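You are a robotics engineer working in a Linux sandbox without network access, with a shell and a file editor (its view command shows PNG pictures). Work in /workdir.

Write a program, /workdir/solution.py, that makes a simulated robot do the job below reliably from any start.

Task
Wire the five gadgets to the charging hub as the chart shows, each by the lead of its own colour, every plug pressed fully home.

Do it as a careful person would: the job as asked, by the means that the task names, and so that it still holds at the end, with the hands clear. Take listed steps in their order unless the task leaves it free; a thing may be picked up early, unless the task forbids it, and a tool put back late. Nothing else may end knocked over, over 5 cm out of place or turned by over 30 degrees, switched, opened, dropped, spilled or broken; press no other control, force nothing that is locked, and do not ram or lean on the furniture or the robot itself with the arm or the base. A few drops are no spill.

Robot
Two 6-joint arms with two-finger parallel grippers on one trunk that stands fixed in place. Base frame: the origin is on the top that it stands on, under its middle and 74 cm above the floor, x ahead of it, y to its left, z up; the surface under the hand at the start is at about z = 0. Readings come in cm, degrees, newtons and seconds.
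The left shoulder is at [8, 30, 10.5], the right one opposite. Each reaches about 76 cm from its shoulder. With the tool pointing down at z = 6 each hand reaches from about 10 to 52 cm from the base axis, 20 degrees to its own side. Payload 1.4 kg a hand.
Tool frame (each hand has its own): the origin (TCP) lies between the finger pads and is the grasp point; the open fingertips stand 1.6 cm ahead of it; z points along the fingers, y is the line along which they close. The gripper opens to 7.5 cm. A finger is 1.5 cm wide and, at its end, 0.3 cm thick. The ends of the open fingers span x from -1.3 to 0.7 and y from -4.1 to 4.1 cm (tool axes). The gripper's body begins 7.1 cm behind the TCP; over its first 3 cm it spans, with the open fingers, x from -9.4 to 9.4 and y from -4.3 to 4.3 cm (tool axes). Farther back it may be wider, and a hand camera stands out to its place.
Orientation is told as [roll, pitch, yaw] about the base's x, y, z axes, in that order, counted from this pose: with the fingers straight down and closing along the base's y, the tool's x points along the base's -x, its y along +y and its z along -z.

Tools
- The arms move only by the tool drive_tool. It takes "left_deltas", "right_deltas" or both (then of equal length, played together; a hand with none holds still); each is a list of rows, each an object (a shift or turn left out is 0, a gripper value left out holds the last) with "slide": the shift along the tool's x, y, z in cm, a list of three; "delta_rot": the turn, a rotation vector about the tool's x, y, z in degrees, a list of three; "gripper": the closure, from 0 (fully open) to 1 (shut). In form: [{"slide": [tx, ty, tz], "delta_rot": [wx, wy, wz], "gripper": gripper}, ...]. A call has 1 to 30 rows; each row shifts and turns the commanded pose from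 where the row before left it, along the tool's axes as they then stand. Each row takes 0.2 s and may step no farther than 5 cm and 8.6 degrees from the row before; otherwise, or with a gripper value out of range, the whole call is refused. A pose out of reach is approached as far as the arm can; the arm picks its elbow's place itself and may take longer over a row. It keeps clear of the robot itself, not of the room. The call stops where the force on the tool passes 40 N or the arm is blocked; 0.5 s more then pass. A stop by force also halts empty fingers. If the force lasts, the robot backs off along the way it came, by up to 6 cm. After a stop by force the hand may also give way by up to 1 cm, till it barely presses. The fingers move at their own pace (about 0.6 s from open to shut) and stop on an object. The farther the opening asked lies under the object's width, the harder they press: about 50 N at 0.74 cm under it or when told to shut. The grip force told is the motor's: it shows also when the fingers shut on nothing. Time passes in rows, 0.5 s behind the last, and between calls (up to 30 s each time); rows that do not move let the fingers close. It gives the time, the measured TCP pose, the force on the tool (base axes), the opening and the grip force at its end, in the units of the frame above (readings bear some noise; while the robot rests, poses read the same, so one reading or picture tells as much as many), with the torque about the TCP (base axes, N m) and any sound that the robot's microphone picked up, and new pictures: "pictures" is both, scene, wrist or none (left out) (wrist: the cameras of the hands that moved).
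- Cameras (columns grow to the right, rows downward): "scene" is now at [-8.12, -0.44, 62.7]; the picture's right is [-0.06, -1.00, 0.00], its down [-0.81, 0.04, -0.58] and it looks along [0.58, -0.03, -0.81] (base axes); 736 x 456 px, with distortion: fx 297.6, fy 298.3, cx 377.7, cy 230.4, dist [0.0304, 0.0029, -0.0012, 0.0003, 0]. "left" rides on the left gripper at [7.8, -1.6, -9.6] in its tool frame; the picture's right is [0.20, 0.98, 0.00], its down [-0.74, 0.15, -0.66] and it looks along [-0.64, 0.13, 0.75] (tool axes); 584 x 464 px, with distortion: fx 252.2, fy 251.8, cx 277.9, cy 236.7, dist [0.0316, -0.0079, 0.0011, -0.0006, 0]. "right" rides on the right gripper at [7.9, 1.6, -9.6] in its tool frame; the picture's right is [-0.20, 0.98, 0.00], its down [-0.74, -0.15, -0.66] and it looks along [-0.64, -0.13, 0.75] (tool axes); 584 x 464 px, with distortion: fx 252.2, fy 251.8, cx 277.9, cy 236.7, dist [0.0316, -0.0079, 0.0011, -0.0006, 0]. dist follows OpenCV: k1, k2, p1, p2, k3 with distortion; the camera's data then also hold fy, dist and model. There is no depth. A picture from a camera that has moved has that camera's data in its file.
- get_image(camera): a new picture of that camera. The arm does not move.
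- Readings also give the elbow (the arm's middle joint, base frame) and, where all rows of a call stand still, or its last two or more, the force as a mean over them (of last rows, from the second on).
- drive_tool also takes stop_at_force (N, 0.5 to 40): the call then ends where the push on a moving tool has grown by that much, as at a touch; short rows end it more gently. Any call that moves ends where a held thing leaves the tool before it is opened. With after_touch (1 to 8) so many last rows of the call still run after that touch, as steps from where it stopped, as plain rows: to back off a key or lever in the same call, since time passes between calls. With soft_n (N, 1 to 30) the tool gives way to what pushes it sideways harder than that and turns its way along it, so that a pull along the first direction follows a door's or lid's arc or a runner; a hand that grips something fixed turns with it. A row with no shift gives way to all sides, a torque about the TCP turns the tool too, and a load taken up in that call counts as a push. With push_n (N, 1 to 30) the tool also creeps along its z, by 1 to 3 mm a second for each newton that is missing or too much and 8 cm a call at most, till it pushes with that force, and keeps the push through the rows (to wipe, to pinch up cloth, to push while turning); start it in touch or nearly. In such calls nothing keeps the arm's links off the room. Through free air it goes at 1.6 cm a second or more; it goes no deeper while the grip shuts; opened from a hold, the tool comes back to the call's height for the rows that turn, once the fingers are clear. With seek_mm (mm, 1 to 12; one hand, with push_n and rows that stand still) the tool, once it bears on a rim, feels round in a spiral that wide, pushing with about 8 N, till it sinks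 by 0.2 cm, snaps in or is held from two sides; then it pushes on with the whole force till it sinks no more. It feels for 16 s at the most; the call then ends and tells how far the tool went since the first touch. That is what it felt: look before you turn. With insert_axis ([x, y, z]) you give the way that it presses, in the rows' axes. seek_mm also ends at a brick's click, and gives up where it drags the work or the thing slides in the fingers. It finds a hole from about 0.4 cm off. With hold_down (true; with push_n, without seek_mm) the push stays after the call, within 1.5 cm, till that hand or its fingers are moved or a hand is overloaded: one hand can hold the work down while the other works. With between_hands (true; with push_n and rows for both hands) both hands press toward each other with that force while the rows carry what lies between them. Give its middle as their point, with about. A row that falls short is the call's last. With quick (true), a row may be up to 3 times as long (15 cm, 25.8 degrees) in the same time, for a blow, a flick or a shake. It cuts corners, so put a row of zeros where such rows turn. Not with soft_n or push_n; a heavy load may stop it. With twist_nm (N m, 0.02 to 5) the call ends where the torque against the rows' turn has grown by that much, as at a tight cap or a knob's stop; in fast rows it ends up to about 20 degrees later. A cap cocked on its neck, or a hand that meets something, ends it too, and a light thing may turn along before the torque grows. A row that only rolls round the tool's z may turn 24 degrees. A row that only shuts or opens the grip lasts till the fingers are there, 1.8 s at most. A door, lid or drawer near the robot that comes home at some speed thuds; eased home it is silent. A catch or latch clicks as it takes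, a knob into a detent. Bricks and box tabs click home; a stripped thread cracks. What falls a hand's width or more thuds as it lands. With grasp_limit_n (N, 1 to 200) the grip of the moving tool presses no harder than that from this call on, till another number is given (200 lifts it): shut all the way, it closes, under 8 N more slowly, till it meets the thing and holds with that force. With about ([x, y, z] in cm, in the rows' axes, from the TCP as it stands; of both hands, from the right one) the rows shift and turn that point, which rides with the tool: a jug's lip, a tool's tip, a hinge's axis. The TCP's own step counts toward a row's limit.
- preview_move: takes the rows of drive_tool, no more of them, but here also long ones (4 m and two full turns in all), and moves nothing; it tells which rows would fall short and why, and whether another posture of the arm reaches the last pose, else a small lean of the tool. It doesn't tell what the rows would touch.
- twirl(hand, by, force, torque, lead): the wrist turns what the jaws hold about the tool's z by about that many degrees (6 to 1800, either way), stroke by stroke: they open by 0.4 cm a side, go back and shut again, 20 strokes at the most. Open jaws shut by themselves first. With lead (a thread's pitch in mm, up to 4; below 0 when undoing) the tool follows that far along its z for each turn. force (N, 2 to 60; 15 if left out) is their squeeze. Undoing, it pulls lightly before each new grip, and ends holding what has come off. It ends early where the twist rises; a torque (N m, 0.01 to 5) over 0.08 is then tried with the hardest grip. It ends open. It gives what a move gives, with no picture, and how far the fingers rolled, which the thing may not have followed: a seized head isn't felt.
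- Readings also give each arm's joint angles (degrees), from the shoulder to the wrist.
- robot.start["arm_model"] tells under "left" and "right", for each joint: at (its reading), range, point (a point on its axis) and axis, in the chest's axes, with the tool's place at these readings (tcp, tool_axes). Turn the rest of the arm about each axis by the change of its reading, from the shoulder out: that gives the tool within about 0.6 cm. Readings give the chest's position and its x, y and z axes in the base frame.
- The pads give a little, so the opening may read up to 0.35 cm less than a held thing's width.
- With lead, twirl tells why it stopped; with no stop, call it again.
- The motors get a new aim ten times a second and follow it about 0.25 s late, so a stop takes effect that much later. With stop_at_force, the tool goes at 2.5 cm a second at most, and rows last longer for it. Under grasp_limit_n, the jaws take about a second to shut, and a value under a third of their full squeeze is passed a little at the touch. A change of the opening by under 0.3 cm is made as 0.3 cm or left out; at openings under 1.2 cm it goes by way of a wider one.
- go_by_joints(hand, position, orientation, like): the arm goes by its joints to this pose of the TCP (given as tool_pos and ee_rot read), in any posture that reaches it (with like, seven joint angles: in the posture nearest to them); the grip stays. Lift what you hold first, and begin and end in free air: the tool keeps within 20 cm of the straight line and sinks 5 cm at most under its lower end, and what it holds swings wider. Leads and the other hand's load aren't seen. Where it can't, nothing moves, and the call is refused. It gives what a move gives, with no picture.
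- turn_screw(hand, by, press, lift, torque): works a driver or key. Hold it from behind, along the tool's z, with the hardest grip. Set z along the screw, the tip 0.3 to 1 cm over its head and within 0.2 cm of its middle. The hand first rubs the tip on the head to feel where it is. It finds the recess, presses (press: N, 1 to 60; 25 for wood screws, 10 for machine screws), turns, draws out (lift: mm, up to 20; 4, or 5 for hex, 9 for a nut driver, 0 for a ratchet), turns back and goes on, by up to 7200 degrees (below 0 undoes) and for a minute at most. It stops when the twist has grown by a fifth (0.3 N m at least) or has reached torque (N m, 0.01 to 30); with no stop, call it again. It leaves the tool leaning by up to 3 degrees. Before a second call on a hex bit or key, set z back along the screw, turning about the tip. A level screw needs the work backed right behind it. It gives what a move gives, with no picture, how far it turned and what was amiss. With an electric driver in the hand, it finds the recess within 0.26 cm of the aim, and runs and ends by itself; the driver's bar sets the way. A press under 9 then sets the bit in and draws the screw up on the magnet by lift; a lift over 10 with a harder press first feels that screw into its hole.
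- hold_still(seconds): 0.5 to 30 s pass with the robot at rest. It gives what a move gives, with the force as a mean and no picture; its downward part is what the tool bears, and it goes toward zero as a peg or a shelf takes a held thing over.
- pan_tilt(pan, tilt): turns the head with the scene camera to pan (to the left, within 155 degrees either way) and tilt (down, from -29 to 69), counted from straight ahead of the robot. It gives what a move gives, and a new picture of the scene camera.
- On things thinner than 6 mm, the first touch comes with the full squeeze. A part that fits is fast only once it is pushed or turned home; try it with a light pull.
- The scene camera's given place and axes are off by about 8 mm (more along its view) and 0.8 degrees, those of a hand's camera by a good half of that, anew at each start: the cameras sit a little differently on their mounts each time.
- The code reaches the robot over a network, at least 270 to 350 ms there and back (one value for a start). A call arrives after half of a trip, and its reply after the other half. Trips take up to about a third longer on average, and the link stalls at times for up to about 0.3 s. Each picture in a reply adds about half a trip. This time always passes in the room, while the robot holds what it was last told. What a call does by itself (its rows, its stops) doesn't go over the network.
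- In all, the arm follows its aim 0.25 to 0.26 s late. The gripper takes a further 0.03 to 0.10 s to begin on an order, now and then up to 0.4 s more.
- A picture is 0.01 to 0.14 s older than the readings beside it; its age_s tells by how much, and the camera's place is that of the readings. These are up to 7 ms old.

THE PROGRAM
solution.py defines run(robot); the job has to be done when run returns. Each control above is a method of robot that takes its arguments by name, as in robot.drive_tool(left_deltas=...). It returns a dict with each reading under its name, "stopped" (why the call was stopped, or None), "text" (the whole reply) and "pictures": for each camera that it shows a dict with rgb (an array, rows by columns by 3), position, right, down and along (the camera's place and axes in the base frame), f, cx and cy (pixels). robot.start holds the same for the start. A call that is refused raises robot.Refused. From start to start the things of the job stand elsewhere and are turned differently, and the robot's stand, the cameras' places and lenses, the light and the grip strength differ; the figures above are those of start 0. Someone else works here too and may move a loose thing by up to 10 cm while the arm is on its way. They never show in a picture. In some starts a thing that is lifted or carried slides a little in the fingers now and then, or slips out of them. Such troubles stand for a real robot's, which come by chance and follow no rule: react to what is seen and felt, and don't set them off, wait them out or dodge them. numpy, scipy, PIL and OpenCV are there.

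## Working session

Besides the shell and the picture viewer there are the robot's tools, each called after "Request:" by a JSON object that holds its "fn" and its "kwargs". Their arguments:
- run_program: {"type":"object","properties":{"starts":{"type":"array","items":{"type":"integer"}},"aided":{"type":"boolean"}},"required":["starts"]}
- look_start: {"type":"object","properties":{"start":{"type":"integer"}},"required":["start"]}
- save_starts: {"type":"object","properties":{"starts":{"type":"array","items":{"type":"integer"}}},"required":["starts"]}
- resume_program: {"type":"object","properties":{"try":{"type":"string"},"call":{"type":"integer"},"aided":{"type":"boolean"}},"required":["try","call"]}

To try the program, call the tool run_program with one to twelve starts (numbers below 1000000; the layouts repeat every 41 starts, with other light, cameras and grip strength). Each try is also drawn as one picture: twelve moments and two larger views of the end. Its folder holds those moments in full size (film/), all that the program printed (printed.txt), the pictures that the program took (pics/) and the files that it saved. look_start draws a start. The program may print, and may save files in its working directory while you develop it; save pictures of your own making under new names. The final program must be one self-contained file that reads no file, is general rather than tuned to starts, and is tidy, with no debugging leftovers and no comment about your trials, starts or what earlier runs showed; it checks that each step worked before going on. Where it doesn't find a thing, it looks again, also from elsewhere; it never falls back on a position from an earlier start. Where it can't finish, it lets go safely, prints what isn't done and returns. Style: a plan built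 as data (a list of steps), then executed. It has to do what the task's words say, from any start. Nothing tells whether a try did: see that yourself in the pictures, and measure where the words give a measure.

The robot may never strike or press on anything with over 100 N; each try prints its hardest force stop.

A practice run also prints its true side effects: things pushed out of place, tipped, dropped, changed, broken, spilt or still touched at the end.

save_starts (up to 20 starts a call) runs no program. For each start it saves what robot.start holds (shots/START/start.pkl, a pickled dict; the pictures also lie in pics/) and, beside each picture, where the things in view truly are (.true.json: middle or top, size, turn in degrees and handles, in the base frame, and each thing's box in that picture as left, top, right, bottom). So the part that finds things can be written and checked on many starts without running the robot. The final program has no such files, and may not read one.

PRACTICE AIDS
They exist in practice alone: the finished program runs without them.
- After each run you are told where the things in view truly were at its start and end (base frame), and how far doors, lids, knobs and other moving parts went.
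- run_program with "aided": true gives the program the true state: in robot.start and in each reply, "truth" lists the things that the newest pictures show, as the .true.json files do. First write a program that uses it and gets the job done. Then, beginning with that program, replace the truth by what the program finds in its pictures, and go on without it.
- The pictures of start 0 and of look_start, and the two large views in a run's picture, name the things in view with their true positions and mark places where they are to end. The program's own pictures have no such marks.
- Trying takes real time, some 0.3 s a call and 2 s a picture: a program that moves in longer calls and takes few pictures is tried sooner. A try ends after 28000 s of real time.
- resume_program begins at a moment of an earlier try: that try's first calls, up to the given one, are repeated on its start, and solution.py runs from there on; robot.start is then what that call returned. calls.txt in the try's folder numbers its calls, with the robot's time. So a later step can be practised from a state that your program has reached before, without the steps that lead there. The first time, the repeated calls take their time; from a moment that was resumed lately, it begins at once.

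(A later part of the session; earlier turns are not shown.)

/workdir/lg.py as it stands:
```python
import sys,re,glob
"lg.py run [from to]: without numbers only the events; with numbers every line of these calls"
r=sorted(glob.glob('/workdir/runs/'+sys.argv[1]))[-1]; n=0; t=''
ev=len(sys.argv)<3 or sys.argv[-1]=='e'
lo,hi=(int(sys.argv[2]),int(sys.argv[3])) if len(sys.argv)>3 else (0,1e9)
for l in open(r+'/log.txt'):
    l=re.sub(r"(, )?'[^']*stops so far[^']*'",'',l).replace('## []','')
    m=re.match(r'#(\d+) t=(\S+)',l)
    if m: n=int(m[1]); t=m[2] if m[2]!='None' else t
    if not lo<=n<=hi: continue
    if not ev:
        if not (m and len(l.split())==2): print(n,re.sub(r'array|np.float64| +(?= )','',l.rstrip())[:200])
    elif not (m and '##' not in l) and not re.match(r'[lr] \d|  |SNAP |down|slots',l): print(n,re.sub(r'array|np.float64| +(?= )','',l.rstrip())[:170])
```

View /workdir/runs/026_start166/film.png

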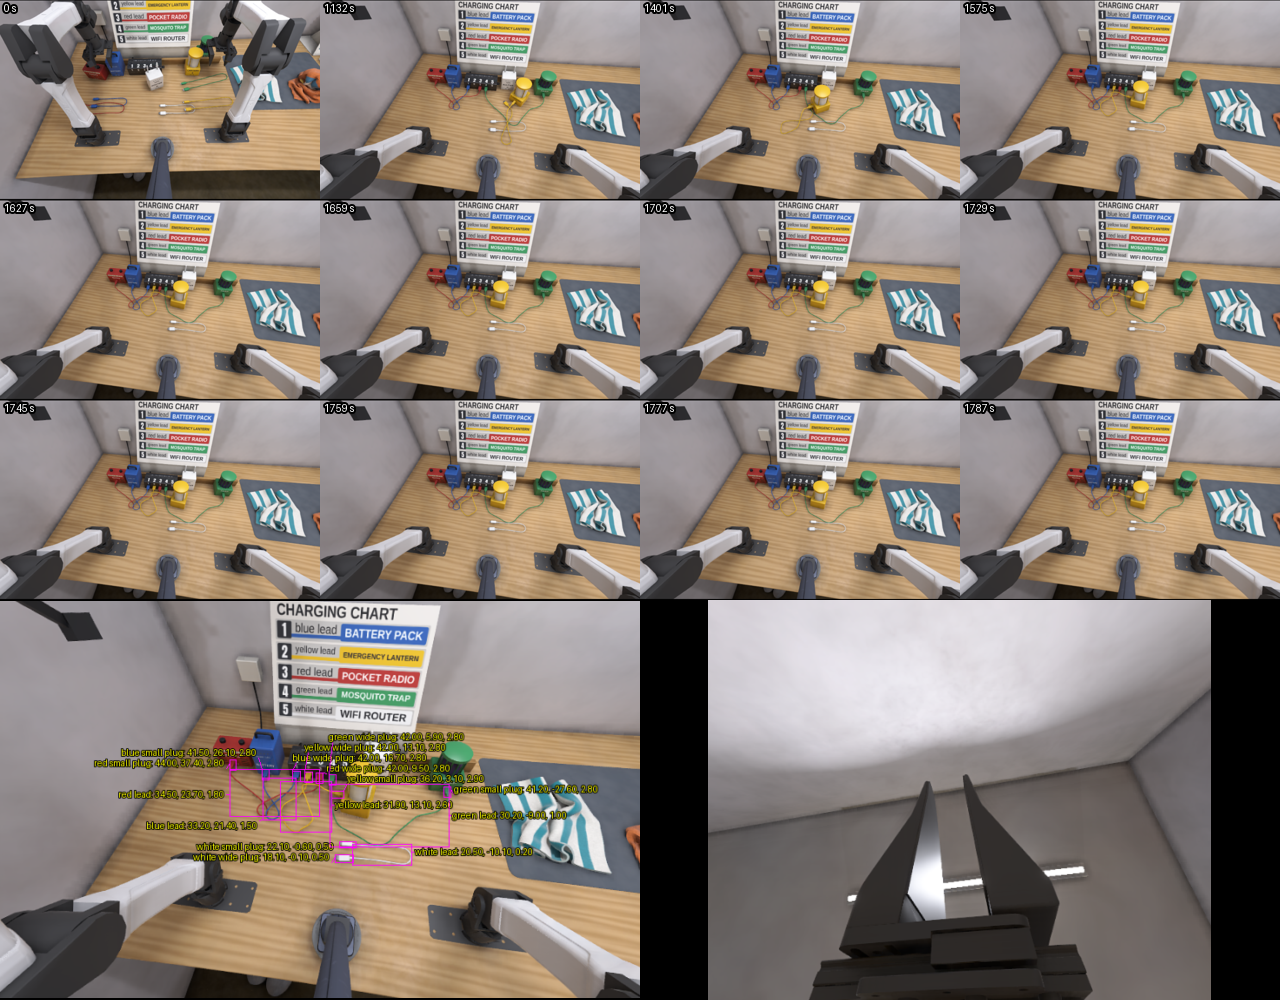

